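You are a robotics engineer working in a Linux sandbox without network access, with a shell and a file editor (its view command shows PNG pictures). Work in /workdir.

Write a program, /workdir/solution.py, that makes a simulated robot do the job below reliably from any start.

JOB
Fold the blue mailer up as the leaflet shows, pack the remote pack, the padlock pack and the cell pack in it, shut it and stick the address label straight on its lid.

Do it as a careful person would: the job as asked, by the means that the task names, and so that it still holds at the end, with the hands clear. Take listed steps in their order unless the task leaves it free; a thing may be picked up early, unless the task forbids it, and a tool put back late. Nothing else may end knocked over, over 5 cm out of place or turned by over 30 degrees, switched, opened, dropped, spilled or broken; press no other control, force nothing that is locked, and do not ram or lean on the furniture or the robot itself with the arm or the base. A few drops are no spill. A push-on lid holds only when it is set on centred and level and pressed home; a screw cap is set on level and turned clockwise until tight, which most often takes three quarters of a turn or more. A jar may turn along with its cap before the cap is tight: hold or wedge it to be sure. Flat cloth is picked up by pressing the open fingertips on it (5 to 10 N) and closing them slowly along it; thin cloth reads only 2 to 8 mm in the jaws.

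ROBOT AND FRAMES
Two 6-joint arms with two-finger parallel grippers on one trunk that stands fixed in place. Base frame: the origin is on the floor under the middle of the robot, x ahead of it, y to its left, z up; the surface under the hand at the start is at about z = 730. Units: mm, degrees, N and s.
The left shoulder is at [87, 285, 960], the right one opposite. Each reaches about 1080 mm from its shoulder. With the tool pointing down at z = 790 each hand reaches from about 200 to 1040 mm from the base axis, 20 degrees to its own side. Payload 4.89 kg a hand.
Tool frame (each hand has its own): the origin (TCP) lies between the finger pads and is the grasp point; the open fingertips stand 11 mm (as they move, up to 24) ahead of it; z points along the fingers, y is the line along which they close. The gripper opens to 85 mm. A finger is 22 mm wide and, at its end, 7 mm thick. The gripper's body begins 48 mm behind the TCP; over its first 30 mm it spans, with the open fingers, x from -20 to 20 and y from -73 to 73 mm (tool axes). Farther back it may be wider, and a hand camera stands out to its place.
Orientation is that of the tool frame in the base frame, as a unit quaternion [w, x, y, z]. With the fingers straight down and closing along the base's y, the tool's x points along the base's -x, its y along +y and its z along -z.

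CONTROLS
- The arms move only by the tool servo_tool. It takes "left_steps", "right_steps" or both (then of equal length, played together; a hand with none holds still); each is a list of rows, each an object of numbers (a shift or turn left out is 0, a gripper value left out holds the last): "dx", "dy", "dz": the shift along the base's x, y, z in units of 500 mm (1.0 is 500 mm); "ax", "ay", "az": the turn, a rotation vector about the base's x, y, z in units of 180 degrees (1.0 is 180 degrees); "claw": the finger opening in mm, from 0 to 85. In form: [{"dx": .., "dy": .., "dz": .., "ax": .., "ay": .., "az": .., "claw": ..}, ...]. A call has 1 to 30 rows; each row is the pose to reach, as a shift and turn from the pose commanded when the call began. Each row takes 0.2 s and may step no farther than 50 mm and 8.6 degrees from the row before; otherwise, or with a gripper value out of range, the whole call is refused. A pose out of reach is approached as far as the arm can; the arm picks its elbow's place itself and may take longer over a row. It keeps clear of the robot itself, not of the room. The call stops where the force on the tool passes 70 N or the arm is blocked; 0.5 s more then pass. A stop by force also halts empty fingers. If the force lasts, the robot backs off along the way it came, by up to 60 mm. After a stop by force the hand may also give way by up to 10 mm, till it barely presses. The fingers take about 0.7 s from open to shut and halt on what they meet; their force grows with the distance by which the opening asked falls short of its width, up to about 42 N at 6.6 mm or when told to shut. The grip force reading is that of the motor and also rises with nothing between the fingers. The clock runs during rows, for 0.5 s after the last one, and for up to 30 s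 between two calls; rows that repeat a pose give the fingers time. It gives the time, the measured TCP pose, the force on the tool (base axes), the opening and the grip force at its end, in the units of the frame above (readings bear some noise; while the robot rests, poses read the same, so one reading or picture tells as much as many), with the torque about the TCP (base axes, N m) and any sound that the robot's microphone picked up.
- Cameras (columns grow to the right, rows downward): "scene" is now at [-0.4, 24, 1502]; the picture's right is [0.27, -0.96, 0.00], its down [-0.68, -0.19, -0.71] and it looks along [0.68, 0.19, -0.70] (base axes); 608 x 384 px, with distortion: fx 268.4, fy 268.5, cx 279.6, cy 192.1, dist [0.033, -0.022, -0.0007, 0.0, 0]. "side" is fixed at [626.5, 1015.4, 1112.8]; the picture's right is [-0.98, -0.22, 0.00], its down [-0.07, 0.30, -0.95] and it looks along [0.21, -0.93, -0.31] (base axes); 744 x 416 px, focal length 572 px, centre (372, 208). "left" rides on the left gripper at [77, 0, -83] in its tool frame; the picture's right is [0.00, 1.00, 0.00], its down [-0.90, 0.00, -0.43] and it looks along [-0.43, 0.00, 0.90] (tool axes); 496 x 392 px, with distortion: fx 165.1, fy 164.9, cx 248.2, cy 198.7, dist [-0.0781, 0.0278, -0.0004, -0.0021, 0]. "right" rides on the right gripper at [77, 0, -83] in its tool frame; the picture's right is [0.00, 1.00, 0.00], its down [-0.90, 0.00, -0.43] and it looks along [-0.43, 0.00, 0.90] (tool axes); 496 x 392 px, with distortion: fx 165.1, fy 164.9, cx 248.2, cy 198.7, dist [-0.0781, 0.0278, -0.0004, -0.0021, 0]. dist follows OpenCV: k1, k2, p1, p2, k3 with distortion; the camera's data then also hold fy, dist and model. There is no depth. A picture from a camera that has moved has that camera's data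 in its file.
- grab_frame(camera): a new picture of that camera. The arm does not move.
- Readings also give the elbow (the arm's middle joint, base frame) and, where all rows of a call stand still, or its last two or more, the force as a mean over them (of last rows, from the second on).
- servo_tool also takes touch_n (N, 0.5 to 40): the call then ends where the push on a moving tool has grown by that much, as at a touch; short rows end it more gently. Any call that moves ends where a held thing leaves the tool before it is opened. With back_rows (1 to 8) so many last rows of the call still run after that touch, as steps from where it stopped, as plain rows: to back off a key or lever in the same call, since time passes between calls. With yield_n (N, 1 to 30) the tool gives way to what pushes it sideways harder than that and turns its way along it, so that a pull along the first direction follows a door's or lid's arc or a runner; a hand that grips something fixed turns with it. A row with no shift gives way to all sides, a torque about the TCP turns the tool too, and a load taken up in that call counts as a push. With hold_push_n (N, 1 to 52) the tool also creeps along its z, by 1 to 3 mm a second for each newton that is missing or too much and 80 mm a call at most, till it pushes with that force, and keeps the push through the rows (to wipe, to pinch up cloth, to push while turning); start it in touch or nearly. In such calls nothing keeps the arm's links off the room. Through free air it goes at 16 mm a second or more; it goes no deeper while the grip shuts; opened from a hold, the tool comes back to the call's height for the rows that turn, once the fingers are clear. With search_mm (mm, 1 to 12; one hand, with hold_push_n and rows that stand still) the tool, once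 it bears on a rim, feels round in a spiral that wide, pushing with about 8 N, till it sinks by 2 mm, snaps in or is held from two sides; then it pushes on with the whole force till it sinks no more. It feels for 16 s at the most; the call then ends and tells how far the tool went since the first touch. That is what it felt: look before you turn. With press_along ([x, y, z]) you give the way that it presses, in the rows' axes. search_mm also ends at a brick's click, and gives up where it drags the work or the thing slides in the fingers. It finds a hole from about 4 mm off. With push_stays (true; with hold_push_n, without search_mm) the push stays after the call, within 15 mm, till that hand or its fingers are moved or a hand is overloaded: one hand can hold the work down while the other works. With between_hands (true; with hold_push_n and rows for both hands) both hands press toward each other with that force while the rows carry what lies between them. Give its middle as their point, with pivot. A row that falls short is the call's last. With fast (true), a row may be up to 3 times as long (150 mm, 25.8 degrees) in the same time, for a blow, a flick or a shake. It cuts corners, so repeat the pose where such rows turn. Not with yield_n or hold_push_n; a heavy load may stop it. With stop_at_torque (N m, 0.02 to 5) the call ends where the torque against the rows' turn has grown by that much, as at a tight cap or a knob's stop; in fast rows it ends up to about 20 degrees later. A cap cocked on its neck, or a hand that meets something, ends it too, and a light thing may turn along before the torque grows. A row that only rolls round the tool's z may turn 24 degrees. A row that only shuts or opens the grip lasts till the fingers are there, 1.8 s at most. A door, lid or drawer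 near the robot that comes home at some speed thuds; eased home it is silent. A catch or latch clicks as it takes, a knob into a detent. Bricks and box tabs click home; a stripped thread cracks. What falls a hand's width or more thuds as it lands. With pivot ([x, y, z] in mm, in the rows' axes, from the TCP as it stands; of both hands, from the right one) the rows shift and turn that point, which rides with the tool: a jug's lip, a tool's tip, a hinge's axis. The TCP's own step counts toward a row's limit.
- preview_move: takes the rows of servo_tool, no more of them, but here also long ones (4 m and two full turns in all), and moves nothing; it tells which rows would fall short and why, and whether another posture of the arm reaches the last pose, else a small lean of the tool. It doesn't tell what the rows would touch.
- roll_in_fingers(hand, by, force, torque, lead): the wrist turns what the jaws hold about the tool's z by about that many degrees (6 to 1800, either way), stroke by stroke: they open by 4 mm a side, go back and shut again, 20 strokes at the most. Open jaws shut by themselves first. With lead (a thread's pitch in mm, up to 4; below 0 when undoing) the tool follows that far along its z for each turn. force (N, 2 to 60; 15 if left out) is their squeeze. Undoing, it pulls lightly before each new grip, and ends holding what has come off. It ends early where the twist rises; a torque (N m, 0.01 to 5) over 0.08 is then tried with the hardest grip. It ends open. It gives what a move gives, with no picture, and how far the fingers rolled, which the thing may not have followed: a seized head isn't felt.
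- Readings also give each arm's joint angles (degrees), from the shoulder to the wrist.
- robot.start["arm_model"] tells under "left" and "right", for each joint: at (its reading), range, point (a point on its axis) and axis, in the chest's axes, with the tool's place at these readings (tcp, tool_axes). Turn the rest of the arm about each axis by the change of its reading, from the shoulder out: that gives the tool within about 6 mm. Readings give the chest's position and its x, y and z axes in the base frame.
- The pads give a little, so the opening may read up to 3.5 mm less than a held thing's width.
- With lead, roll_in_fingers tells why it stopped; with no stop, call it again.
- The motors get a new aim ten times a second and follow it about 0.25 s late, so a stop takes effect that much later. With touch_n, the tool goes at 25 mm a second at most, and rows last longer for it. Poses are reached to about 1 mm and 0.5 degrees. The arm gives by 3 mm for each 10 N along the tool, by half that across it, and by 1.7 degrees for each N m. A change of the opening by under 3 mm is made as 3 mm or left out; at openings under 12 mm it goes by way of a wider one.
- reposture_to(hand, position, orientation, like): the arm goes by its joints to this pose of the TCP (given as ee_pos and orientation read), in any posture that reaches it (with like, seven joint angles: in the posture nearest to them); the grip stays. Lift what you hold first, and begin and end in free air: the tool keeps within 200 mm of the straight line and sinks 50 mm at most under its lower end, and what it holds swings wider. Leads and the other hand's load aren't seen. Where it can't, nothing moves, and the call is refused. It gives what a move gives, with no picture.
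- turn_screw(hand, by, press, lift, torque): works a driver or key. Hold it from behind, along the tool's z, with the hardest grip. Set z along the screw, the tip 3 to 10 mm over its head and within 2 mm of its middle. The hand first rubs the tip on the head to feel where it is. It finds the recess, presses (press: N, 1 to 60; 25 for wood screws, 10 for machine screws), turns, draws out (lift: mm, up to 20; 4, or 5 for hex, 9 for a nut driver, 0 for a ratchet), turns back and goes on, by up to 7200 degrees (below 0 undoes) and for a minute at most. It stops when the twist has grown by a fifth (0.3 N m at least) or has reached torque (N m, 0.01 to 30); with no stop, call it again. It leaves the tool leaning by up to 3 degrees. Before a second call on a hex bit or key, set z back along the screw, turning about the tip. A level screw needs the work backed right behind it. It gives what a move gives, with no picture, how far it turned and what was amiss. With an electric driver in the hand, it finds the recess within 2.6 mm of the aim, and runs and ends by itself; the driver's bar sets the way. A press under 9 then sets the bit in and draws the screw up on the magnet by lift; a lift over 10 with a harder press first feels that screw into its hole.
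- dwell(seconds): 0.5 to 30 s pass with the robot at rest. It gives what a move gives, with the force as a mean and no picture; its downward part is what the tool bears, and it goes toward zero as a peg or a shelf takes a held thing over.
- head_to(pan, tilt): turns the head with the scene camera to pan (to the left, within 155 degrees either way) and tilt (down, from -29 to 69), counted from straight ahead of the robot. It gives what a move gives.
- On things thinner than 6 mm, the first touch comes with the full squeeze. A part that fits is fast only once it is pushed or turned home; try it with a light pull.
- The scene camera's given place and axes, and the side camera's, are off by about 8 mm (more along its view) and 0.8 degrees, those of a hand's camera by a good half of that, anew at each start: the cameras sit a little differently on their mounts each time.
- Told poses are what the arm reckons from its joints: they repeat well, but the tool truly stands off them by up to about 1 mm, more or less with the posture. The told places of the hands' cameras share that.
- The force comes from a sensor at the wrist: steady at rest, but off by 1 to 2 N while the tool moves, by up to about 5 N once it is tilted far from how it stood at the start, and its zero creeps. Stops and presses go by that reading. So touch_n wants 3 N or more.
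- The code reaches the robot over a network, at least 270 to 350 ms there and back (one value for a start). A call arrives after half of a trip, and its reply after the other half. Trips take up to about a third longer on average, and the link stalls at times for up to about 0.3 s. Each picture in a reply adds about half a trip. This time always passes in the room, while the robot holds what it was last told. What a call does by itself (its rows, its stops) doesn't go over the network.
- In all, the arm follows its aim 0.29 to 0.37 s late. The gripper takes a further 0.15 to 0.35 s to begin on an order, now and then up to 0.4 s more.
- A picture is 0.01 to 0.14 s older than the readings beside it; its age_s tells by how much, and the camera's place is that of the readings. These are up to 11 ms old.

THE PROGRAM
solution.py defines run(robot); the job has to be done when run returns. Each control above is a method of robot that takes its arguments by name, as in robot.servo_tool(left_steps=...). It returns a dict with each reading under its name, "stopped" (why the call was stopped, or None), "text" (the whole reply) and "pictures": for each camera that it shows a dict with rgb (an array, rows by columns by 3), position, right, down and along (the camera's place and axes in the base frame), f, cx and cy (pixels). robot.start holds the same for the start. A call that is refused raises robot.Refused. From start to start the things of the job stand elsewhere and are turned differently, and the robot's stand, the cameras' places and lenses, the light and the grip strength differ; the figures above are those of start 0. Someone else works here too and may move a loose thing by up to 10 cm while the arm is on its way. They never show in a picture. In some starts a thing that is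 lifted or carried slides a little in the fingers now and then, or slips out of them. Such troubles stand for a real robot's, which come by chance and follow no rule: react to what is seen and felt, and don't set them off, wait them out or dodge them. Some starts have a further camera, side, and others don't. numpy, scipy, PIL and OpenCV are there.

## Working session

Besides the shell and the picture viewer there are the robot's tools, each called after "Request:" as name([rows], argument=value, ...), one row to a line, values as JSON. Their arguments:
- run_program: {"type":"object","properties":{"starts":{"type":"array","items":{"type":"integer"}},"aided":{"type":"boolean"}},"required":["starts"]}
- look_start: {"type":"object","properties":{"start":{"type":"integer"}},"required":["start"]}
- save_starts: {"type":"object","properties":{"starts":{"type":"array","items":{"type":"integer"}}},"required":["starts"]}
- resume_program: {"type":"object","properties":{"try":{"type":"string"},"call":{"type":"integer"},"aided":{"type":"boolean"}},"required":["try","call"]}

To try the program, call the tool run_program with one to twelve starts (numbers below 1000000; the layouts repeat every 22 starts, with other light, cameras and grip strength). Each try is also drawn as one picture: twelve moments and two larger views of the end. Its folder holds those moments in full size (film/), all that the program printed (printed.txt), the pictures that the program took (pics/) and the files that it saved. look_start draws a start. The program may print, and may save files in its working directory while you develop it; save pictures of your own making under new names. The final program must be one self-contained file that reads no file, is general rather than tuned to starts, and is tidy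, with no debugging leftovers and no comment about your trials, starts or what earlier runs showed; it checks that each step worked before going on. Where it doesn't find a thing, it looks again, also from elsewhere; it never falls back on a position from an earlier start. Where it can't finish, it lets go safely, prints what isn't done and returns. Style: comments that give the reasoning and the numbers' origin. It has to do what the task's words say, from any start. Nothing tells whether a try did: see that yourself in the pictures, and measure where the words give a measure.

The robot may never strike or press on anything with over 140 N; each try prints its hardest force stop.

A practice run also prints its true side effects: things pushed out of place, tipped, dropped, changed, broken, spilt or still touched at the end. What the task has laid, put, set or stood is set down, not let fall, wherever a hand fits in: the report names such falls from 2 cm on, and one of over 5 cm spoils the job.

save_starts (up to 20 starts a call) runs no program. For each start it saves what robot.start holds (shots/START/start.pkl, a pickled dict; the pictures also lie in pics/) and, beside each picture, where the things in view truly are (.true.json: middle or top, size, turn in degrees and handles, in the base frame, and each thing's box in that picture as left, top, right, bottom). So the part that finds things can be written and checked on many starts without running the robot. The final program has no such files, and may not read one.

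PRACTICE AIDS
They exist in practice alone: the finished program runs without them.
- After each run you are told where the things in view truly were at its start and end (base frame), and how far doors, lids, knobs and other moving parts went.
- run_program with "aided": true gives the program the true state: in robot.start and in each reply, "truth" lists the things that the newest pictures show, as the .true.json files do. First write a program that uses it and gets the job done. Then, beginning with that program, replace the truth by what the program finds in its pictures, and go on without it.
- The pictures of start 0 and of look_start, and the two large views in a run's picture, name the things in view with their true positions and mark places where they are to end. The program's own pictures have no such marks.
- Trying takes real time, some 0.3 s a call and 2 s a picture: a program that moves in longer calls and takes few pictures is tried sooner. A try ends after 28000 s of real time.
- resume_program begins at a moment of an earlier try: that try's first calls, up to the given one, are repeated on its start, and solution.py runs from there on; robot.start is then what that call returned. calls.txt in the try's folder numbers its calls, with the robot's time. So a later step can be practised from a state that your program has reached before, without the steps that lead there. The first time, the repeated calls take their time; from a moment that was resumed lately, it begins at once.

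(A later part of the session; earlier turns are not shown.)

```bash
cd /workdir; ls; ls p w; wc -l p/*
```

```text
p
pics
runs
shots
solution.py
start0
w
p:
1_geo.py
2_vision.py
3_motion.py
4_scene.py
5_fold.py
6_pack.py
7_label.py
8_run.py

w:
__pycache__
blank.npy
build
ch.py
ch2.py
ch3.py
dev.py
fl
last
lay.png
lay.py
leaf.png
lg
lib.py
lib0.py
m.jpg
mont.py
ortho.py
parts.py
s1.pk
s1b.pk
s2.pk
s3.pk
s4.pk
sides.png
sim.py
summ.py
survey.py
t1.py
t10.py
t11.py
t2.py
t3.py
t4.py
t5.py
t6.py
t7.py
t7b.py
t8.py
t9.py
tp.py
ts.py
v1.py
v2.py
v3.py
v4.py
v5.py
v6.py
v7.py
v8.py
v9.py
vt.py
x.py
  165 p/1_geo.py
  325 p/2_vision.py
  182 p/3_motion.py
  134 p/4_scene.py
  472 p/5_fold.py
  348 p/6_pack.py
  135 p/7_label.py
   35 p/8_run.py
 1796 total
```

```bash
cd /workdir; cat p/1_geo.py p/2_vision.py
```

```text
import re
from contextlib import contextmanager, suppress
from itertools import product

import cv2
import numpy as np
from scipy.spatial.transform import Rotation

# ---------------------------------------------------------------- geometry

TABLE = 730.0                       # height of the table top, from the task
DOWN = np.diag([-1.0, 1.0, -1.0])   # fingers down, closing along y, camera on the robot's side
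MIRROR = np.diag([1.0, -1.0, 1.0])
LEFT, RIGHT = 1, -1                 # a hand, or a side of the mailer, by the sign of its y
FRONT, BACK = -1, 1
NAME = {LEFT: 'left', RIGHT: 'right'}


class Trouble(Exception):
    """A step that did not work."""


def vec(*x):
    return np.array(x, float)


def sind(a):
    return np.sin(np.radians(a))


def cosd(a):
    return np.cos(np.radians(a))


def heading(a):
    return vec(cosd(a), sind(a))


def bearing(d):
    return np.degrees(np.arctan2(d[1], d[0]))


def wrap(a, period=360):
    return (a + period / 2) % period - period / 2


def rx(a):
    return np.array([[1, 0, 0], [0, cosd(a), -sind(a)], [0, sind(a), cosd(a)]])


def ry(a):
    return np.array([[cosd(a), 0, sind(a)], [0, 1, 0], [-sind(a), 0, cosd(a)]])


def rz(a):
    return np.array([[cosd(a), -sind(a), 0], [sind(a), cosd(a), 0], [0, 0, 1]])


def pointing(z, x):
    """The tool orientation with the fingers along z and the camera's side toward x."""
    z = vec(*z) / np.linalg.norm(z)
    x = vec(*x) - z * (z @ vec(*x))
    x /= np.linalg.norm(x)
    return np.c_[x, np.cross(z, x), z]


def rectangle(u0, u1, v0, v1):
    return [(u0, v0), (u1, v0), (u1, v1), (u0, v1)]


def rim(corners, pitch=6):
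    """Points along a polygon's edges (clear of its corners) and the edges' directions."""
    corners = np.array(corners, float)
    points, along = [], []
    for a, b in zip(corners, np.roll(corners, -1, axis=0)):
        length = np.linalg.norm(b - a)
        n = max(1, int(round(length / pitch)))
        points += [a + (b - a) * (k + .5) / n for k in range(n)]
        along += [(b - a) / length] * n
    return np.array(points), np.array(along)


class Face:
    """A flat piece of a thing, in its own plane z = 0; it is `thick` thick."""

    def __init__(self, corners, thick=0.0, pitch=6):
        corners = np.c_[np.array(corners, float), np.zeros(len(corners))]
        self.thick = thick
        self.points, self.along = rim(corners, pitch)
        # Edges are drawn in short pieces because the lens bends them.
        self.outline = np.vstack([np.linspace(a, b, int(np.linalg.norm(b - a) / 20) + 1, endpoint=False)
                                  for a, b in zip(corners, np.roll(corners, -1, axis=0))])


def placed(state):
    """Rotation and origin of a thing from its state (a dict with x, y, yaw and perhaps z, roll, pitch)."""
    return (rz(state['yaw']) @ ry(state.get('pitch', 0)) @ rx(state.get('roll', 0)),
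            vec(state['x'], state['y'], TABLE + state.get('z', 0)))


class Block:
    """A cuboid that stands on its state's place, its length along its own x."""

    def __init__(self, length, width, height):
        self.size = length, width, height
        a, b = length / 2, width / 2
        self.parts = [(Face(rectangle(-a, a, -b, b), pitch=3), np.eye(3), vec(0, 0, height))]
        if height > 1:
            for k in (1, -1):
                self.parts += [(Face(rectangle(-a, a, 0, height), pitch=3), rx(90), vec(0, k * b, 0)),
                               (Face(rectangle(-b, b, 0, height), pitch=3), rz(90) @ rx(90), vec(k * a, 0, 0))]

    def faces(self, state):
        R, p = placed(state)
        return [(face, R @ Q, p + R @ q) for face, Q, q in self.parts]


# The mailer's own frame: u from the front wall toward the lid, v to the left, w up from the table,
# the origin under the middle of the bottom. All sizes were measured on the flat blank.
BOARD = 3.0          # thickness; creases lie in the middle of it
HALF_U = 51.4        # front and back creases
HALF_V = 93.4        # side creases
EAR_V = 89.8         # ear creases
WING_V = 81.8        # wing creases
WALL = 62.4          # height of the walls above their creases
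STRIP = 6.6          # width of the strip between outer and inner side wall
LID = 99.0           # from the lid's crease to the tuck's


class Mailer:
    """The blank as a tree of panels. A state holds each crease's angle under the panel's name."""

    def __init__(self):
        self.panels = []
        self.add('bottom', None, (0, 0), None, rectangle(-HALF_U, HALF_U, -HALF_V, HALF_V))
        self.add('front', 'bottom', (-HALF_U, 0), ry,
                 [(0, -EAR_V), (0, EAR_V), (-62, EAR_V), (-62, 9), (-52, 6), (-52, -6), (-62, -9), (-62, -EAR_V)])
        self.add('back', 'bottom', (HALF_U, 0), lambda a: ry(-a), rectangle(0, WALL, -EAR_V, EAR_V))
        self.add('lid', 'back', (WALL, 0), lambda a: ry(-a), rectangle(0, LID, -WING_V, WING_V))
        self.add('tuck', 'lid', (LID, 0), lambda a: ry(-a),
                 [(0, -77), (40, -77), (53, -71), (59, -57), (59, 57), (53, 71), (40, 77), (0, 77)])
        for s in (LEFT, RIGHT):
            def side(name, parent, at, corners, s=s):
                self.add((name, s), parent, (0, s * at), lambda a: rx(s * a), [(u, s * v) for u, v in corners])
            ear = [(3.6, 0), (3.2, 42), (5, 46), (43, 46), (58.2, 22), (58.5, 0)]
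            side('front ear', 'front', EAR_V, [(-u, v) for u, v in ear])
            side('back ear', 'back', EAR_V, ear)
            side('wing', 'lid', WING_V, [(2, 0), (5, 14), (14, 29), (28, 43), (46.5, 53.5), (76, 53.5), (95, 0)])
            side('outer', 'bottom', HALF_V, rectangle(-52.5, 52.5, 0, 63))
            side('strip', ('outer', s), 63, rectangle(-48.7, 48.7, 0, STRIP))
            side('inner', ('strip', s), STRIP, [(-48.7, 0), (48.7, 0), (45, 61.2), (-45, 61.2)])

    def add(self, name, parent, at, hinge, corners):
        self.panels.append((name, parent, vec(*at, 0), hinge, Face(corners, BOARD)))

    def faces(self, state):
        R, p = placed(state)
        frames = {'bottom': (R, p + R[:, 2] * BOARD / 2)}
        for name, parent, at, hinge, _ in self.panels[1:]:
            R, p = frames[parent]
            frames[name] = R @ hinge(state.get(name, 0)), p + R @ at
        return [(face, *frames[name]) for name, _, _, _, face in self.panels]


MAILER = Mailer()


# ---------------------------------------------------------------- seeing

MOUNT_SPREAD = [4, 4, 8, .5, .5, .5]    # the task's figures for a hand camera's error (mm, degrees)


def sample(image, xy):
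    """Bilinear look-up at an array of (column, row) places; places off the picture give NaN."""
    flat = np.float32(xy).reshape(-1, 2)
    n = len(flat)
    flat = np.resize(flat, (n // 1024 + 1, 1024, 2))       # remap takes no very long rows
    out = cv2.remap(image, flat, None, cv2.INTER_LINEAR, borderMode=cv2.BORDER_CONSTANT, borderValue=(np.nan,) * 4)
    return out.reshape(-1, *image.shape[2:])[:n].reshape(xy.shape[:-1] + image.shape[2:])


class View:
    """One picture. `mount` is the error of the camera's told place (mm, degrees; camera axes)."""

    def __init__(self, camera, picture, mount):
        self.camera, self.mount = camera, mount
        self.rgb = np.float32(picture['rgb'])
        self.told = vec(*picture['position']), np.array([picture[k] for k in ('right', 'down', 'along')], float).T
        self.focal = vec(picture['f'], picture.get('fy', picture['f']))
        self.centre = vec(picture['cx'], picture['cy'])
        self.dist = picture.get('dist', [0] * 5)
        self.bright = self.rgb.max(axis=2)
        # A hand's own fingers fill its picture from 11 degrees under the middle on.
        self.fingers_row = self.centre[1] + .2 * self.focal[1] if camera in NAME.values() else np.inf

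    def pose(self):
        p, R = self.told
        return p + R @ self.mount[:3], R @ Rotation.from_rotvec(np.radians(self.mount[3:])).as_matrix()

    def project(self, points):
        p, R = self.pose()
        q = (points - p) @ R
        x, y = (q[..., k] / np.maximum(q[..., 2], 1) for k in (0, 1))
        k1, k2, p1, p2, k3 = self.dist
        r2 = np.minimum(x * x + y * y, 6)                   # the lens model only holds within the picture
        g = 1 + r2 * (k1 + r2 * (k2 + r2 * k3))
        return np.stack([x * g + 2 * p1 * x * y + p2 * (r2 + 2 * x * x),
                         y * g + p1 * (r2 + 2 * y * y) + 2 * p2 * x * y], -1) * self.focal + self.centre

    def at(self, image, points):
        """The image's values where these points show, NaN where they don't."""
        xy = self.project(points)
        xy[xy[..., 1] > self.fingers_row] = -9
        return sample(image, xy)

    def mask(self, faces):
        """Where these faces would show."""
        mask = np.zeros(self.bright.shape, np.uint8)
        for face, R, p in faces:
            xy = self.project(face.outline @ R.T + p + self.skin(face, R, p))
            cv2.fillPoly(mask, [np.int32(np.clip(xy, -4000, 4000) * 16)], 1, shift=4)
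        return np.float32(mask)

    def skin(self, face, R, p):
        """From a board's middle to the side of it that the camera sees (its cut edges aren't blue)."""
        return R[:, 2] * np.sign(R[:, 2] @ (self.told[0] - p)) * face.thick / 2

    def rim_points(self, faces):
        return np.vstack([face.points @ R.T + p + self.skin(face, R, p) for face, R, p in faces])

    def silhouette(self, faces):
        """Which rim points lie on the outline in this picture, their pixels and the outward normals there."""
        points = self.rim_points(faces)
        xy = self.project(points)
        tangent = self.project(points + np.vstack([face.along @ R.T for face, R, _ in faces])) - xy
        normal = tangent[:, ::-1] * (1, -1) / np.maximum(np.linalg.norm(tangent, axis=1), 1e-6)[:, None]
        mask = self.mask(faces)
        ahead, behind = (sum(sample(mask, xy + k * d * normal) for d in (1.7, 3, 4.5)) / 3 for k in (1, -1))
        index = np.flatnonzero((np.minimum(ahead, behind) < .1) & (np.maximum(ahead, behind) > .7))
        # Rims that show one behind the other are one edge: keep the outermost point in each 3 px square.
        index = index[np.argsort(-np.abs(ahead - behind)[index] + sample(mask, xy[index]), kind='stable')]
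        index = np.sort(index[np.unique(xy[index] // 3, axis=0, return_index=True)[1]])
        return index, xy[index], (normal * np.sign(behind - ahead)[:, None])[index]


def steps_near(view, shade, xy, normal, reach, dim):
    """For each outline point, the nearest strong drop of `shade` along its normal: offsets (px) and
    whether one was found. A drop to less than `dim` of the brightness is a black gripper in front
    of the thing, not its edge."""
    t = np.arange(-reach - 3, reach + 3.1, .5)
    line = xy[:, None] + t[:, None] * normal[:, None]
    level, bright = np.nan_to_num(sample(shade, line), nan=.5), np.nan_to_num(sample(view.bright, line))
    drop = level[:, 3:-9] - level[:, 9:-3]
    best = np.argmax(drop * (1 - .4 * np.abs(t[6:-6]) / reach), axis=1)
    rows = np.arange(len(xy))[:, None]
    window = level[rows, best[:, None] + np.arange(13)]
    inner, outer = window[:, :2].mean(axis=1), window[:, -2:].mean(axis=1)
    # The area under the normalised profile places the edge to a fraction of a pixel.
    filled = np.clip((window[:, 2:-2] - outer[:, None]) / np.maximum(inner - outer, 1e-3)[:, None], 0, 1)
    offset = t[best + 6] + (filled.sum(axis=1) - 4.5) * .5
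    light = bright[rows, best[:, None] + vec(0, 12).astype(int)]
    return offset, (inner - outer > .35) & (inner > .6) & (light[:, 1] > dim * light[:, 0])


def fit(shape, state, views, shades, spread, mounts=(), reaches=(8, 5, 3, 2, 2), dim=.62):
    """Refine a state till the shape's outline lies on the edges in the views.

    shades: one picture per view that is about 1 on the thing and 0 off it. spread: the keys of the state
    that are free, with how far each may be off. mounts: camera mount errors to refine along with it.
    Returns the state and the share of the outline that met an edge within a pixel."""
    keys, start = list(spread), dict(state)
    # The last unknown is how much blur and glare swell the thing on all sides (px).
    sigma = np.r_[[spread[k] for k in keys], MOUNT_SPREAD * len(mounts), .5]
    prior = np.r_[[start.get(k, 0) for k in keys], np.zeros(6 * len(mounts) + 1)]
    x = np.r_[prior[:len(keys)], np.ravel(mounts), 0]

    def apply(x):
        for i, mount in enumerate(mounts):
            mount[:] = x[len(keys) + 6 * i:][:6]
        return {**start, **dict(zip(keys, x))}

    share = 0.0
    for reach in reaches:
        faces, marks, total = shape.faces(apply(x)), [], 0
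        for view, shade in zip(views, shades):
            index, xy, normal = view.silhouette(faces)
            offset, found = steps_near(view, shade, xy, normal, reach, dim)
            marks.append((view, index[found], (xy + offset[:, None] * normal)[found], normal[found]))
            total += len(index)

        def misses(x):
            faces = shape.faces(apply(x))
            return np.concatenate([((view.project(view.rim_points(faces)[index]) - edge) * normal).sum(axis=1)
                                   for view, index, edge, normal in marks]) + x[-1]

        miss = misses(x)
        if len(miss) < 12:
            return apply(x), 0.0
        slope = np.stack([(misses(x + .05 * e) - miss) / .05 for e in np.eye(len(x))], axis=1)
        step = np.zeros(len(x))
        for _ in range(6):
            # Cauchy weights drop false edges; neighbouring points err together, hence only a quarter each.
            weight = .25 / (1 + ((miss + slope @ step) / (.3 * reach)) ** 2) ** 2
            step = -np.linalg.solve(slope.T @ (slope * weight[:, None]) + np.diag(sigma ** -2.),
                                    slope.T @ (weight * miss) + (x - prior) / sigma ** 2)
        x = x + step
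        share = np.sum(np.abs(miss + slope @ step) < 1) / total
    return apply(x), share


def search(shape, state, views, shades, radius, turns):
    """The best place within `radius` mm of the state and at one of these turns from it: where the shade is
    high just inside the outline and low just outside it. Returns the state and that contrast (0 to 1)."""
    pitch = max(3, radius / 20)
    grid = np.arange(-radius, radius + 1, pitch)
    shifts = np.stack([*np.meshgrid(grid, grid), np.zeros((len(grid),) * 2)], -1).reshape(-1, 1, 3)
    shades = [cv2.GaussianBlur(np.clip(shade, 0, 1), (0, 0), 1) for shade in shades]
    best = -1, state
    for turn in turns:
        turned = {**state, 'yaw': state['yaw'] + turn}
        faces, score, count = shape.faces(turned), np.zeros(len(shifts)), 1
        for view, shade in zip(views, shades):
            index, _, normal = view.silhouette(faces)
            every = len(index) // 70 + 1
            if len(index):
                xy = view.project(view.rim_points(faces)[index[::every]] + shifts)
                gap = normal[::every] * (2 + pitch / 3)
                score += np.nansum(sample(shade, xy - gap) - sample(shade, xy + gap), axis=1)
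                count += len(gap)
        k = np.argmax(score)
        if score[k] / count > best[0]:
            best = score[k] / count, {**turned, 'x': state['x'] + shifts[k, 0, 0], 'y': state['y'] + shifts[k, 0, 1]}
    return best[1], best[0]


def gauge(state, view, shade, crease, angles):
    """The state with that one of the crease's angles at which the mailer covers the most blue and the least
    else. The black grippers count for neither."""
    evidence = np.where(view.bright > 45, np.clip(shade, 0, 1) - .5, 0)
    tries = [{**state, crease: angle} for angle in angles]
    # Where blue shows against blue the picture tells nothing, and a pixel's worth per degree keeps the old angle.
    return max(tries, key=lambda t: (view.mask(MAILER.faces(t)) * evidence).sum() - .5 * abs(t[crease] - state[crease]))


def blueness(view):
    """About 1 on the mailer, whether lit or shaded, and 0 on the table; the table is warm and the board is
    the only large cold thing."""
    tint = (view.rgb[..., 2] - view.rgb[..., 0]) / (cv2.GaussianBlur(view.bright, (0, 0), 2) + 15)
    return np.float32((tint + .2) / .62)


def relative_colours(view, table):
    """The picture divided by the table's colour in it, which takes out the light's cast and strength."""
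    seen = view.at(view.rgb, table.cells[::6, ::6]).reshape(-1, 3)
    seen = seen[np.isfinite(seen[:, 0])]
    wood = seen[(seen[:, 0] > 60) & (seen[:, 2] < .85 * seen[:, 0])]
    if len(wood) < 20:
        raise Trouble('no table in the picture')
    return cv2.split(view.rgb / np.median(wood, axis=0))


def shade_of(colour, view, table):
    """About 1 on a thing of this colour and 0 elsewhere. Against the table's (1, 1, 1), white paper reads
    about (1.1, 1.3, 1.8), the yellow pack (1.1, 1.1, 0.5) and the green one (0.4, 1.0, 0.7)."""
    r, g, b = relative_colours(view, table)
    level = cv2.GaussianBlur(g, (0, 0), 1.5) + .1
    green = (g - r - 2 * np.maximum(b - g, 0)) / level / .45
    # In glare the yellow pack burns out in red and green alike, which the redder table does not.
    red8, green8, blue8 = cv2.split(view.rgb)
    burnt = np.clip(np.minimum.reduce([(red8 - 230) / 10, (green8 - red8 + 17) / 14, (green8 - blue8 - 15) / 20]), 0, 1)
    shade = {'white': np.minimum((b - r) / level / .35, (r - .4) / .6), 'green': green,
             'yellow': np.maximum((g - b) / level / .3 - 2 * np.maximum(green - .35, 0), burnt)}[colour]
    return np.float32(np.clip(shade, 0, 1.5))


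def disc(radius):
    return cv2.getStructuringElement(cv2.MORPH_ELLIPSE, (2 * int(radius) + 1,) * 2)


class Table:
    """The table seen from above, in cells of 2 mm: its front edge and what lies on it."""

    CELL = 2.0

    def __init__(self, views, blank):
        self.edge, self.yaw = self.front_edge(views, blank)
        self.frame = Frame(dict(x=self.edge, y=blank['y'], yaw=self.yaw))
        # As deep as the arms reach, and wide enough for everything that lies round the blank.
        self.u, self.v = np.arange(0, 470, self.CELL), np.arange(-720, 420, self.CELL)
        u, v = np.meshgrid(self.u, self.v, indexing='ij')
        self.cells = np.stack([u, v, 0 * u], -1) @ self.frame.R.T + self.frame.p

    @staticmethod
    def front_edge(views, blank):
        """The line in front of the blank's middle at which the yellow of the top ends: its x and its turn."""
        x, y = np.meshgrid(np.arange(blank['x'] - 260, blank['x'] - 30), np.arange(-330, 300, 6.), indexing='ij')
        best = -np.inf, None
        for yaw in np.arange(-8, 8.1, .5):
            points = np.stack([x - y * sind(yaw), y + blank['y'], 0 * x + TABLE], -1)
            yellow = np.array([view.at(view.rgb[..., 1] - view.rgb[..., 2], points) for view in views])
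            rise = np.nan_to_num(np.clip(yellow[:, 6:] - yellow[:, :-6], -25, 25))
            # The mailer's own rim is such a rise too; leave out whatever is blue.
            rise[np.nan_to_num(np.minimum(yellow[:, 6:], yellow[:, :-6])) < -3] = 0
            score = cv2.GaussianBlur(rise.sum(axis=(0, 2))[:, None], (0, 0), 2).ravel()
            if score.max() > best[0]:
                best = score.max(), (x[np.argmax(score) + 3, 0], yaw)
        return best[1]

    def from_above(self, images, views, height=0):
        """Each image's values over the cells, raised to this height."""
        return np.array([view.at(image, self.cells + (0, 0, height)) for image, view in zip(images, views)])

    def map(self, views, known):
        """Mark what is on the table besides the known (shape, state) things: `low` wherever the steepest view
        shows no bare wood, `tall` where that patch is wider than a lead's plug. A grey case lit by the table
        has the wood's hue at a third of its brightness, so deep shadow has to count as a thing too."""
        images = []
        for view in views:
            r, g, b = (cv2.GaussianBlur(c, (0, 0), .7) for c in relative_colours(view, self))
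            other = np.float32((np.abs(b - r) > .22 * g) | (np.abs(g - r) > .17 * g) | (g < .45))
            other[cv2.dilate(view.mask([f for shape, state in known for f in shape.faces(state)]), disc(3)) > 0] = -9
            images.append(other)
        values = self.from_above(images, views)
        slant = np.array([np.linalg.norm(self.cells - view.told[0], axis=2) / (view.told[0][2] - TABLE)
                          for view in views])
        steepest = np.take_along_axis(values, np.argmin(np.where(values >= 0, slant, 99), axis=0)[None], axis=0)[0]
        unseen = np.isnan(values).all(axis=0)
        self.low = (steepest > .45) | unseen
        solid = cv2.morphologyEx(np.uint8(self.low), cv2.MORPH_CLOSE, disc(4 / self.CELL))
        self.tall = cv2.morphologyEx(solid, cv2.MORPH_OPEN, disc(16 / self.CELL)) > 0

    def under(self, shape, state, margin=0):
        """The cells that a thing covers, and so many mm round it."""
        mask = np.zeros(self.cells.shape[:2], np.uint8)
        for face, R, p in shape.faces(state):
            cv2.fillPoly(mask, [np.int32(np.round(self.index(face.outline @ R.T + p)[:, ::-1]))], 1)
        return cv2.dilate(mask, disc(margin / self.CELL)) > 0

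    def index(self, points):
        return (((points - self.frame.p) @ self.frame.R)[..., :2] - (self.u[0], self.v[0])) / self.CELL

    def distance(self, mask, points):
        """How far each point is, seen from above, from the nearest marked cell."""
        field = cv2.distanceTransform(np.uint8(~mask), cv2.DIST_L2, 3) * self.CELL
        i, j = np.moveaxis(np.int32(np.clip(np.round(self.index(points)), 0, vec(*mask.shape) - 1)), -1, 0)
        return field[i, j]

    def find(self, block, colour, views, lifted=0):
        """Where on the whole table a block of this colour lies: its state and how sure that is (0 to 1)."""
        values = self.from_above([np.minimum(shade_of(colour, view, self), 1) for view in views], views,
                                 lifted + block.size[2])
        top = np.nansum(values, axis=0) / np.maximum(np.isfinite(values).sum(axis=0), 1.5)
        # Blobs of about a pack's size; cables and plugs are too thin and the leaflet is too wide.
        blobs = cv2.GaussianBlur(top, (0, 0), 13 / self.CELL) - cv2.GaussianBlur(top, (0, 0), 45 / self.CELL)
        tries = []
        while len(tries) < 8 and not any(sure > .75 for _, sure in tries):
            spot = self.cells[np.unravel_index(np.argmax(blobs), blobs.shape)]
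            blobs[np.linalg.norm(self.cells - spot, axis=2) < 45] = -1
            tries.append(self.locate(block, colour, views, dict(x=spot[0], y=spot[1], z=lifted, yaw=0), 21))
        return max(tries, key=lambda t: t[1])

    def locate(self, block, colour, views, state, radius):
        """The block's state within `radius` mm of this one, at any turn, and how sure that is (0 to 1)."""
        middle = placed(state)[1]
        views = [view for view in views if np.isfinite(view.at(view.bright, middle))]
        views = sorted(views, key=lambda view: np.linalg.norm(view.told[0] - middle))[:3]
        if not views:
            return state, 0.0
        # Closing by 10 mm fills in the print and the barcode sticker and leaves the outline as it is.
        shades = [cv2.morphologyEx(shade_of(colour, view, self), cv2.MORPH_CLOSE,
                                   disc(1 + 10 * view.focal[0] / ((middle - view.told[0]) @ view.told[1][:, 2])))
                  for view in views]
        state, _ = search(block, state, views, shades, radius, range(-90, 90, 10))
        # Glare pales a colour, so take the thing's own level as 1.
        shades = [shade / np.float32(np.clip(np.percentile(np.r_[shade[view.mask(block.faces(state)) > 0], 0], 60),
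                                             .5, 1.5)) for view, shade in zip(views, shades)]
        # The sides may be too dark to show their colour, so the top alone is tried as well.
        length, width, height = block.size
        lifted = state.get('z', 0)
        tries = [fit(shape, {**state, 'z': z}, views, shades, dict(x=15, y=15, yaw=15), reaches=(5, 3, 2, 2), dim=0)
                 for shape, z in ((block, lifted), (Block(length, width, 0), lifted + height))]
        state, share = max(tries, key=lambda t: t[1])
        return {**state, 'z': lifted, 'yaw': wrap(state['yaw'], 180)}, share


PACKS = {'remote pack': (Block(76, 46, 18), 'white'),       # sizes measured on the things
         'padlock pack': (Block(58, 40, 17), 'yellow'),
         'cell pack': (Block(54, 36, 16), 'green')}
LABEL = Block(44, 89, 0)
FEEDER = 76.0       # height at which the feeder offers the label
```

```bash
cd /workdir; cat p/3_motion.py p/4_scene.py
```

```text
# ---------------------------------------------------------------- moving

def tip_ahead(opening):
    """How far the fingertips' ends stand ahead of the TCP: they swing on a 57.5 mm link, from 11 mm when
    open to 24 mm when shut."""
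    return np.sqrt(57.5 ** 2 - (opening / 2 - 5.5) ** 2) - 33


class Frame:
    """A thing's frame. Moves are written for a left side; with side=RIGHT they come out mirrored."""

    def __init__(self, state, side=LEFT):
        self.R, self.p = placed(state)
        self.flip = np.eye(3) if side == LEFT else MIRROR

    def tip(self, place, R, opening, at=(0, 0, 0)):
        """The pose (TCP, orientation, opening) that puts the point `at` at this place; `at` counts in
        tool axes from the middle between the fingertips' ends."""
        R = self.R @ self.flip @ R @ self.flip
        at = self.flip @ vec(*at) + vec(0, 0, tip_ahead(opening))
        return self.p + self.R @ self.flip @ vec(*place) - R @ at, R, opening

    def local(self, points):
        return (points - self.p) @ self.R @ self.flip

    def state(self, u, v, yaw=0):
        """The state of a thing that lies at this place in the frame."""
        x, y, _ = self.p + self.R @ self.flip @ vec(u, v, 0)
        return dict(x=x, y=y, yaw=bearing(self.R[:, 0]) + yaw)


ROOM = Frame(dict(x=0, y=0, yaw=0))     # base axes, with heights counted from the table


def apart(a, b):
    """How far two states differ, in mm at 100 mm from their middle."""
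    return np.hypot(a['x'] - b['x'], a['y'] - b['y']) + 100 * abs(np.radians(wrap(a['yaw'] - b['yaw'])))


def sliding(a, b, n=6, share=1.0):
    """n states along a straight slide from a on, for this share of the way to b."""
    return [{**a, **{k: a[k] + (b[k] - a[k]) * f for k in ('x', 'y', 'yaw')}} for f in np.linspace(0, share, n)]


def span(first, last, pitch):
    """Even steps from first to last, both included, at most `pitch` apart."""
    return np.linspace(first, last, int(np.ceil(abs(last - first) / pitch)) + 1)


def hand_points(pose):
    """Points on the outside of a hand: fingers, their links, the body and the camera."""
    p, R, opening = pose
    half, ends = opening / 2, tip_ahead(opening)
    edge = ((11, half + 7, ends), (11, half + 7, ends - 18), (14, half + 31, ends - 37), (14, 63 + half / 4, -65),
            (30, 30, -80), (35, 35, -180))
    edge = np.vstack([np.linspace(a, b, 4) for a, b in zip(edge, edge[1:])])
    camera = list(product((55, 80, 103), (-21, 0, 21), (-75, -100)))
    return np.vstack([edge * (k, j, 1) for k, j in product((1, -1), (1, 0, -1))] + [camera]) @ R.T + p


def lean_and_turn(R):
    """An orientation as a lean from straight down and a turn about the fingers. Going evenly in these
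    keeps the hand from sagging between two poses and its last joint from winding up."""
    axis = np.cross((0, 0, -1), R[:, 2])
    lean = axis / max(np.linalg.norm(axis), 1e-9) * np.arctan2(np.linalg.norm(axis), -R[2, 2])
    rest = Rotation.from_rotvec(-lean).as_matrix() @ R @ DOWN
    return np.r_[lean[:2], np.arctan2(rest[1, 0], rest[0, 0])]


def orientation(e):
    return Rotation.from_rotvec((e[0], e[1], 0)).as_matrix() @ rz(np.degrees(e[2])) @ DOWN


def angle_between(Ra, Rb):
    return np.degrees(np.arccos(np.clip((np.trace(Ra @ Rb.T) - 1) / 2, -1, 1)))


def between(a, b, n):
    """n poses that lead from pose a to pose b."""
    ea, eb = lean_and_turn(a[1]), lean_and_turn(b[1])
    return [(a[0] + (b[0] - a[0]) * f, orientation(ea + (eb - ea) * f), b[2]) for f in np.arange(1, n + 1) / n]


def rows_needed(a, b, step, turn):
    way = [a] + between(a, b, 8)
    angle = 8 * max(angle_between(p[1], q[1]) for p, q in zip(way, way[1:]))
    return int(max(1, np.ceil(np.linalg.norm(b[0] - a[0]) / step), np.ceil(angle / turn)))


def as_row(pose, origin):
    shift = (pose[0] - origin[0]) / 500
    turn = Rotation.from_matrix(pose[1] @ origin[1].T).as_rotvec() / np.pi
    return dict(zip(('dx', 'dy', 'dz', 'ax', 'ay', 'az', 'claw'), map(float, (*shift, *turn, pose[2]))))


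class Arms:
    """The two hands, moved through absolute poses."""

    def __init__(self, robot):
        self.robot, self.reply, self.clicks = robot, robot.start, 0
        self.aim = {hand: (*self.measured(hand), float(np.clip(self.width(hand), 0, 85))) for hand in NAME}
        self.mounts = {'left': np.zeros(6), 'right': np.zeros(6), 'scene': np.zeros(6)}

    def measured(self, hand):
        w, x, y, z = self.reply[NAME[hand] + '_orientation']
        return vec(*self.reply[NAME[hand] + '_ee_pos']), Rotation.from_quat([x, y, z, w]).as_matrix()

    def width(self, hand):
        return self.reply[NAME[hand] + '_grip_width']

    def force(self, hand):
        return vec(*self.reply[NAME[hand] + '_contact_force'])

    def tip(self, hand):
        p, R = self.measured(hand)
        return p + R[:, 2] * tip_ahead(np.clip(self.width(hand), 0, 85))

    def note(self, reply):
        self.reply = reply
        self.clicks += 'click' in reply['text']

    def resync(self, hands):
        for hand in hands:
            self.aim[hand] = (*self.measured(hand), self.aim[hand][2])

    def move(self, hand, way, other=None, step=45, turn=8, wait=0, loaded=False, **options):
        """Lead a hand through a pose or a list of poses, and the other hand with it if given. A row lasts
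        0.2 s and goes at most `step` mm and `turn` degrees; the last pose is held for `wait` more rows.
        Returns whether an asked-for touch ended the move."""
        ways = {h: [w] if isinstance(w, tuple) else list(w) for h, w in ((hand, way), (-hand, other)) if w}
        rows = {h: [self.aim[h]] for h in ways}
        for k in range(max(map(len, ways.values()))):
            goal = {h: w[min(k, len(w) - 1)] for h, w in ways.items()}
            n = max(rows_needed(rows[h][-1], goal[h], step, turn) for h in ways)
            for h in ways:
                rows[h] += between(rows[h][-1], goal[h], n)
        rows = {h: r[1:] + r[-1:] * wait for h, r in rows.items()}
        while rows[hand]:
            steps = {NAME[h] + '_steps': [as_row(pose, self.aim[h]) for pose in r[:30]] for h, r in rows.items()}
            self.note(self.robot.servo_tool(**steps, **options))
            done, stopped = len(rows[hand][:30]), self.reply['stopped']
            if stopped:
                done = min(done, int((re.findall(r'row (\d+)', stopped) or [done])[0]))
            for h in rows:
                self.aim[h] = rows[h][done - 1]
            if 'out of reach' in self.reply['text']:
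                self.resync(NAME if stopped else rows)
                raise Trouble(f'the {NAME[hand]} hand could not reach a pose')
            if 'hold_push_n' in options:
                self.resync(rows)
            if not stopped:
                rows = {h: r[done:] for h, r in rows.items()}
                continue
            self.resync(NAME)       # a stop puts both hands' aims where they stand
            if 'left the tool' not in stopped:
                if 'touch_n' in options:
                    return True
                raise Trouble(stopped)
            if loaded:
                raise Trouble(f'something slipped out of the {NAME[hand]} hand')
            # Board that bends away between the jaws also counts as having left them; the steps judge that
            # by the opening and by eye. So go on, from where the hands are.
            rows = {h: between(self.aim[h], r[done - 1], 2) + r[done:] for h, r in rows.items()}
        return False

    def reaches(self, hand, poses):
        """Whether the hand could go through these poses, turning to the first the way that `move` would."""
        rows = [as_row(pose, self.aim[hand]) for pose in between(self.aim[hand], poses[0], 3) + poses[1:]]
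        return 'fall short' not in self.robot.preview_move(**{NAME[hand] + '_steps': rows})['text']

    def grip(self, hand, opening, wait=2):
        """Change only the opening."""
        self.move(hand, (*self.aim[hand][:2], opening), wait=wait)

    def dwell(self, seconds):
        self.note(self.robot.dwell(seconds=seconds))

    def view(self, hand):
        camera = NAME.get(hand, 'scene')
        return View(camera, self.robot.grab_frame(camera=camera)['pictures'][camera], self.mounts[camera])


# ---------------------------------------------------------------- the scene

REST = {LEFT: ROOM.tip((620, 480, 260), DOWN, 85), RIGHT: ROOM.tip((580, -450, 260), DOWN, 85)}


def standby(frame, rise=0):
    """A hand's place beside and above the mailer, with all of it in view. It is well in front of the front wall:
    seen edge-on, that wall's brown cut edge would pass for the outline."""
    return frame.tip((-55 - rise / 3, 185 + rise / 2, 205 + rise), rx(-35) @ ry(-20) @ DOWN, 85)


def in_front(frame, rise=0):
    """A closer view of the shut mailer, square to its front and its lid."""
    return frame.tip((-10, 10, 145 + rise), ry(-12) @ DOWN, 85)


class Scene:
    """What is known of the table and the things on it, and the looks that keep it up to date."""

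    def __init__(self, arms):
        self.arms = arms
        self.table = self.box = self.home = None    # home: where the mailer is worked on
        self.packs = {}                             # the states of those that lie on the table

    def frame(self, side=LEFT):
        return Frame(self.box, side)

    def view_from(self, hand, pose):
        self.arms.move(hand, pose)
        return self.arms.view(hand)

    def survey(self):
        """Find the blank, the table's edge, the packs and all else that lies about."""
        arms = self.arms
        arms.move(RIGHT, REST[RIGHT])
        self.find_blank()
        # Seen with the hand turned three ways, the blank tells how each camera sits on its mount.
        blank = Frame({**self.box, 'yaw': 0})
        left = [self.view_from(LEFT, blank.tip((*(45 * heading(turn) + (30, 0)), height), rz(turn) @ DOWN, 85))
                for turn, height in ((-70, 230), (0, 160), (70, 230))]
        far_left = self.view_from(LEFT, ROOM.tip((780, 450, 260), ry(-15) @ DOWN, 85))
        arms.move(LEFT, REST[LEFT])
        right = [self.view_from(RIGHT, ROOM.tip(place, rx(12) @ rz(turn) @ DOWN, 85))
                 for place, turn in (((760, 40, 220), 70), ((780, 20, 200), 0), ((760, 40, 220), -70))]
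        views, free = left + right, dict(x=20, y=20, yaw=10)
        shades = [blueness(view) for view in views]
        self.box, _ = fit(MAILER, self.box, views, shades, free, reaches=(12, 8))
        self.box, share = fit(MAILER, self.box, views, shades, free, [arms.mounts['left'], arms.mounts['right']],
                              reaches=(8, 5, 4, 3, 2, 2))
        if share < .7:
            raise Trouble('the pictures of the blank disagree')
        views += [far_left] + self.views_of_packs()
        self.table = Table(views, self.box)
        for name in PACKS:
            self.find_pack(name, views)
        self.table.map(views, [(MAILER, self.box)] + [(PACKS[name][0], state) for name, state in self.packs.items()])

    def find_blank(self):
        arms = self.arms
        views = [View(camera, arms.robot.start['pictures'][camera], arms.mounts[camera]) for camera in ('scene', 'left')]
        for x, y in ((760, 230), (760, 230), (760, 0), (760, 430)):      # what both hands reach, then beside it
            views = views or [self.view_from(LEFT, ROOM.tip((x - 60, y, 300), DOWN, 85))]
            state, contrast = search(MAILER, dict(x=x, y=y, yaw=0), views, [blueness(view) for view in views], 200,
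                                     range(-48, 49, 6))
            if contrast > .45 and (self.box is None or len(views) == 1):
                self.box = state
                return
            views = None
        raise Trouble('the blue mailer was not found')

    def views_of_packs(self, shift=0):
        """The right hand's views of the far and the near part of the table beside the mailer."""
        return [self.view_from(RIGHT, ROOM.tip((x, y + shift, 230), lean @ DOWN, 85))
                for x, y, lean in ((890, -40, ry(-15) @ rx(10)), (720, -220, np.eye(3)))]

    def find_pack(self, name, views=None):
        """Search the whole table for a pack, in these views or new ones, then from elsewhere."""
        for shift in (0, -80, 40):
            state, sure = self.table.find(*PACKS[name], views or self.views_of_packs(shift))
            if sure > .5:
                self.packs[name] = state
                return
            views = None
        raise Trouble(f'the {name} was not found')

    def let_go(self):
        """Open each hand a little, draw it back along its fingers and lead it out sideways to its rest."""
        arms = self.arms
        for hand in NAME:
            p, R = arms.measured(hand)
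            opening = max(arms.aim[hand][2], min(arms.width(hand) + 20, 85))
            way = [(p - 70 * R[:, 2], R, opening)] if p[2] < TABLE + 200 else []
            if self.box and way:
                frame = self.frame(hand)
                _, v, w = frame.local(way[0][0])
                way.append((way[0][0] + frame.R @ (0, hand * max(200 - v, 0), max(170 - w, 0)), R, opening))
            arms.resync([hand])
            for pose in [(p, R, opening)] + way + [REST[hand]]:
                with suppress(Trouble, arms.robot.Refused):     # each later leg is still worth trying
                    arms.move(hand, pose, step=25, wait=2)

    def look(self, hand, *loose, station=standby):
        """Measure the mailer's place and the angles of the creases named. Returns the view."""
        rise = 0
        for _ in range(4):
            view = self.view_from(hand, station(self.frame(hand), rise))
            shade = blueness(view)
            # Someone may have moved it, and a wrong place still fits in part: so always search as well.
            found, _ = search(MAILER, self.box, [view], [shade], 130, range(-36, 37, 6))
            guesses = [self.box] + ([found] if apart(found, self.box) > 6 else [])
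            state, share = max((self.measure(guess, view, shade, loose) for guess in guesses), key=lambda t: t[1])
            if share < .4:
                rise += 40
                continue
            moved, self.box = apart(state, self.box), state
            if moved < 40:      # else the hand goes to its new station and looks again
                return view
        raise Trouble('the mailer does not look as it should')

    @staticmethod
    def measure(known, view, shade, loose):
        """The known state with the place and the loose creases as this view shows them, and how well that fits."""
        # The raised lid is a long lever: held rigid, two degrees in its creases would pull the place 5 mm off.
        spread = {**dict(x=10, y=10, yaw=5), **{k: 2 for k in ('back', 'lid') if k in known}, **dict.fromkeys(loose, 6)}
        state = known
        for reaches in ((8, 5, 3), (4, 3, 2, 2)):
            for crease in loose:
                angles = state[crease] + np.arange(-136, 137, 4)
                angles = angles[(angles > (-40 if crease == 'lid' else -5)) & (angles < 96)]
                state = gauge(state, view, shade, crease, angles)
            state, share = fit(MAILER, state, [view], [shade], spread, reaches=reaches)
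        return {**known, **{k: state[k] for k in ('x', 'y', 'yaw', *loose)}}, share
```

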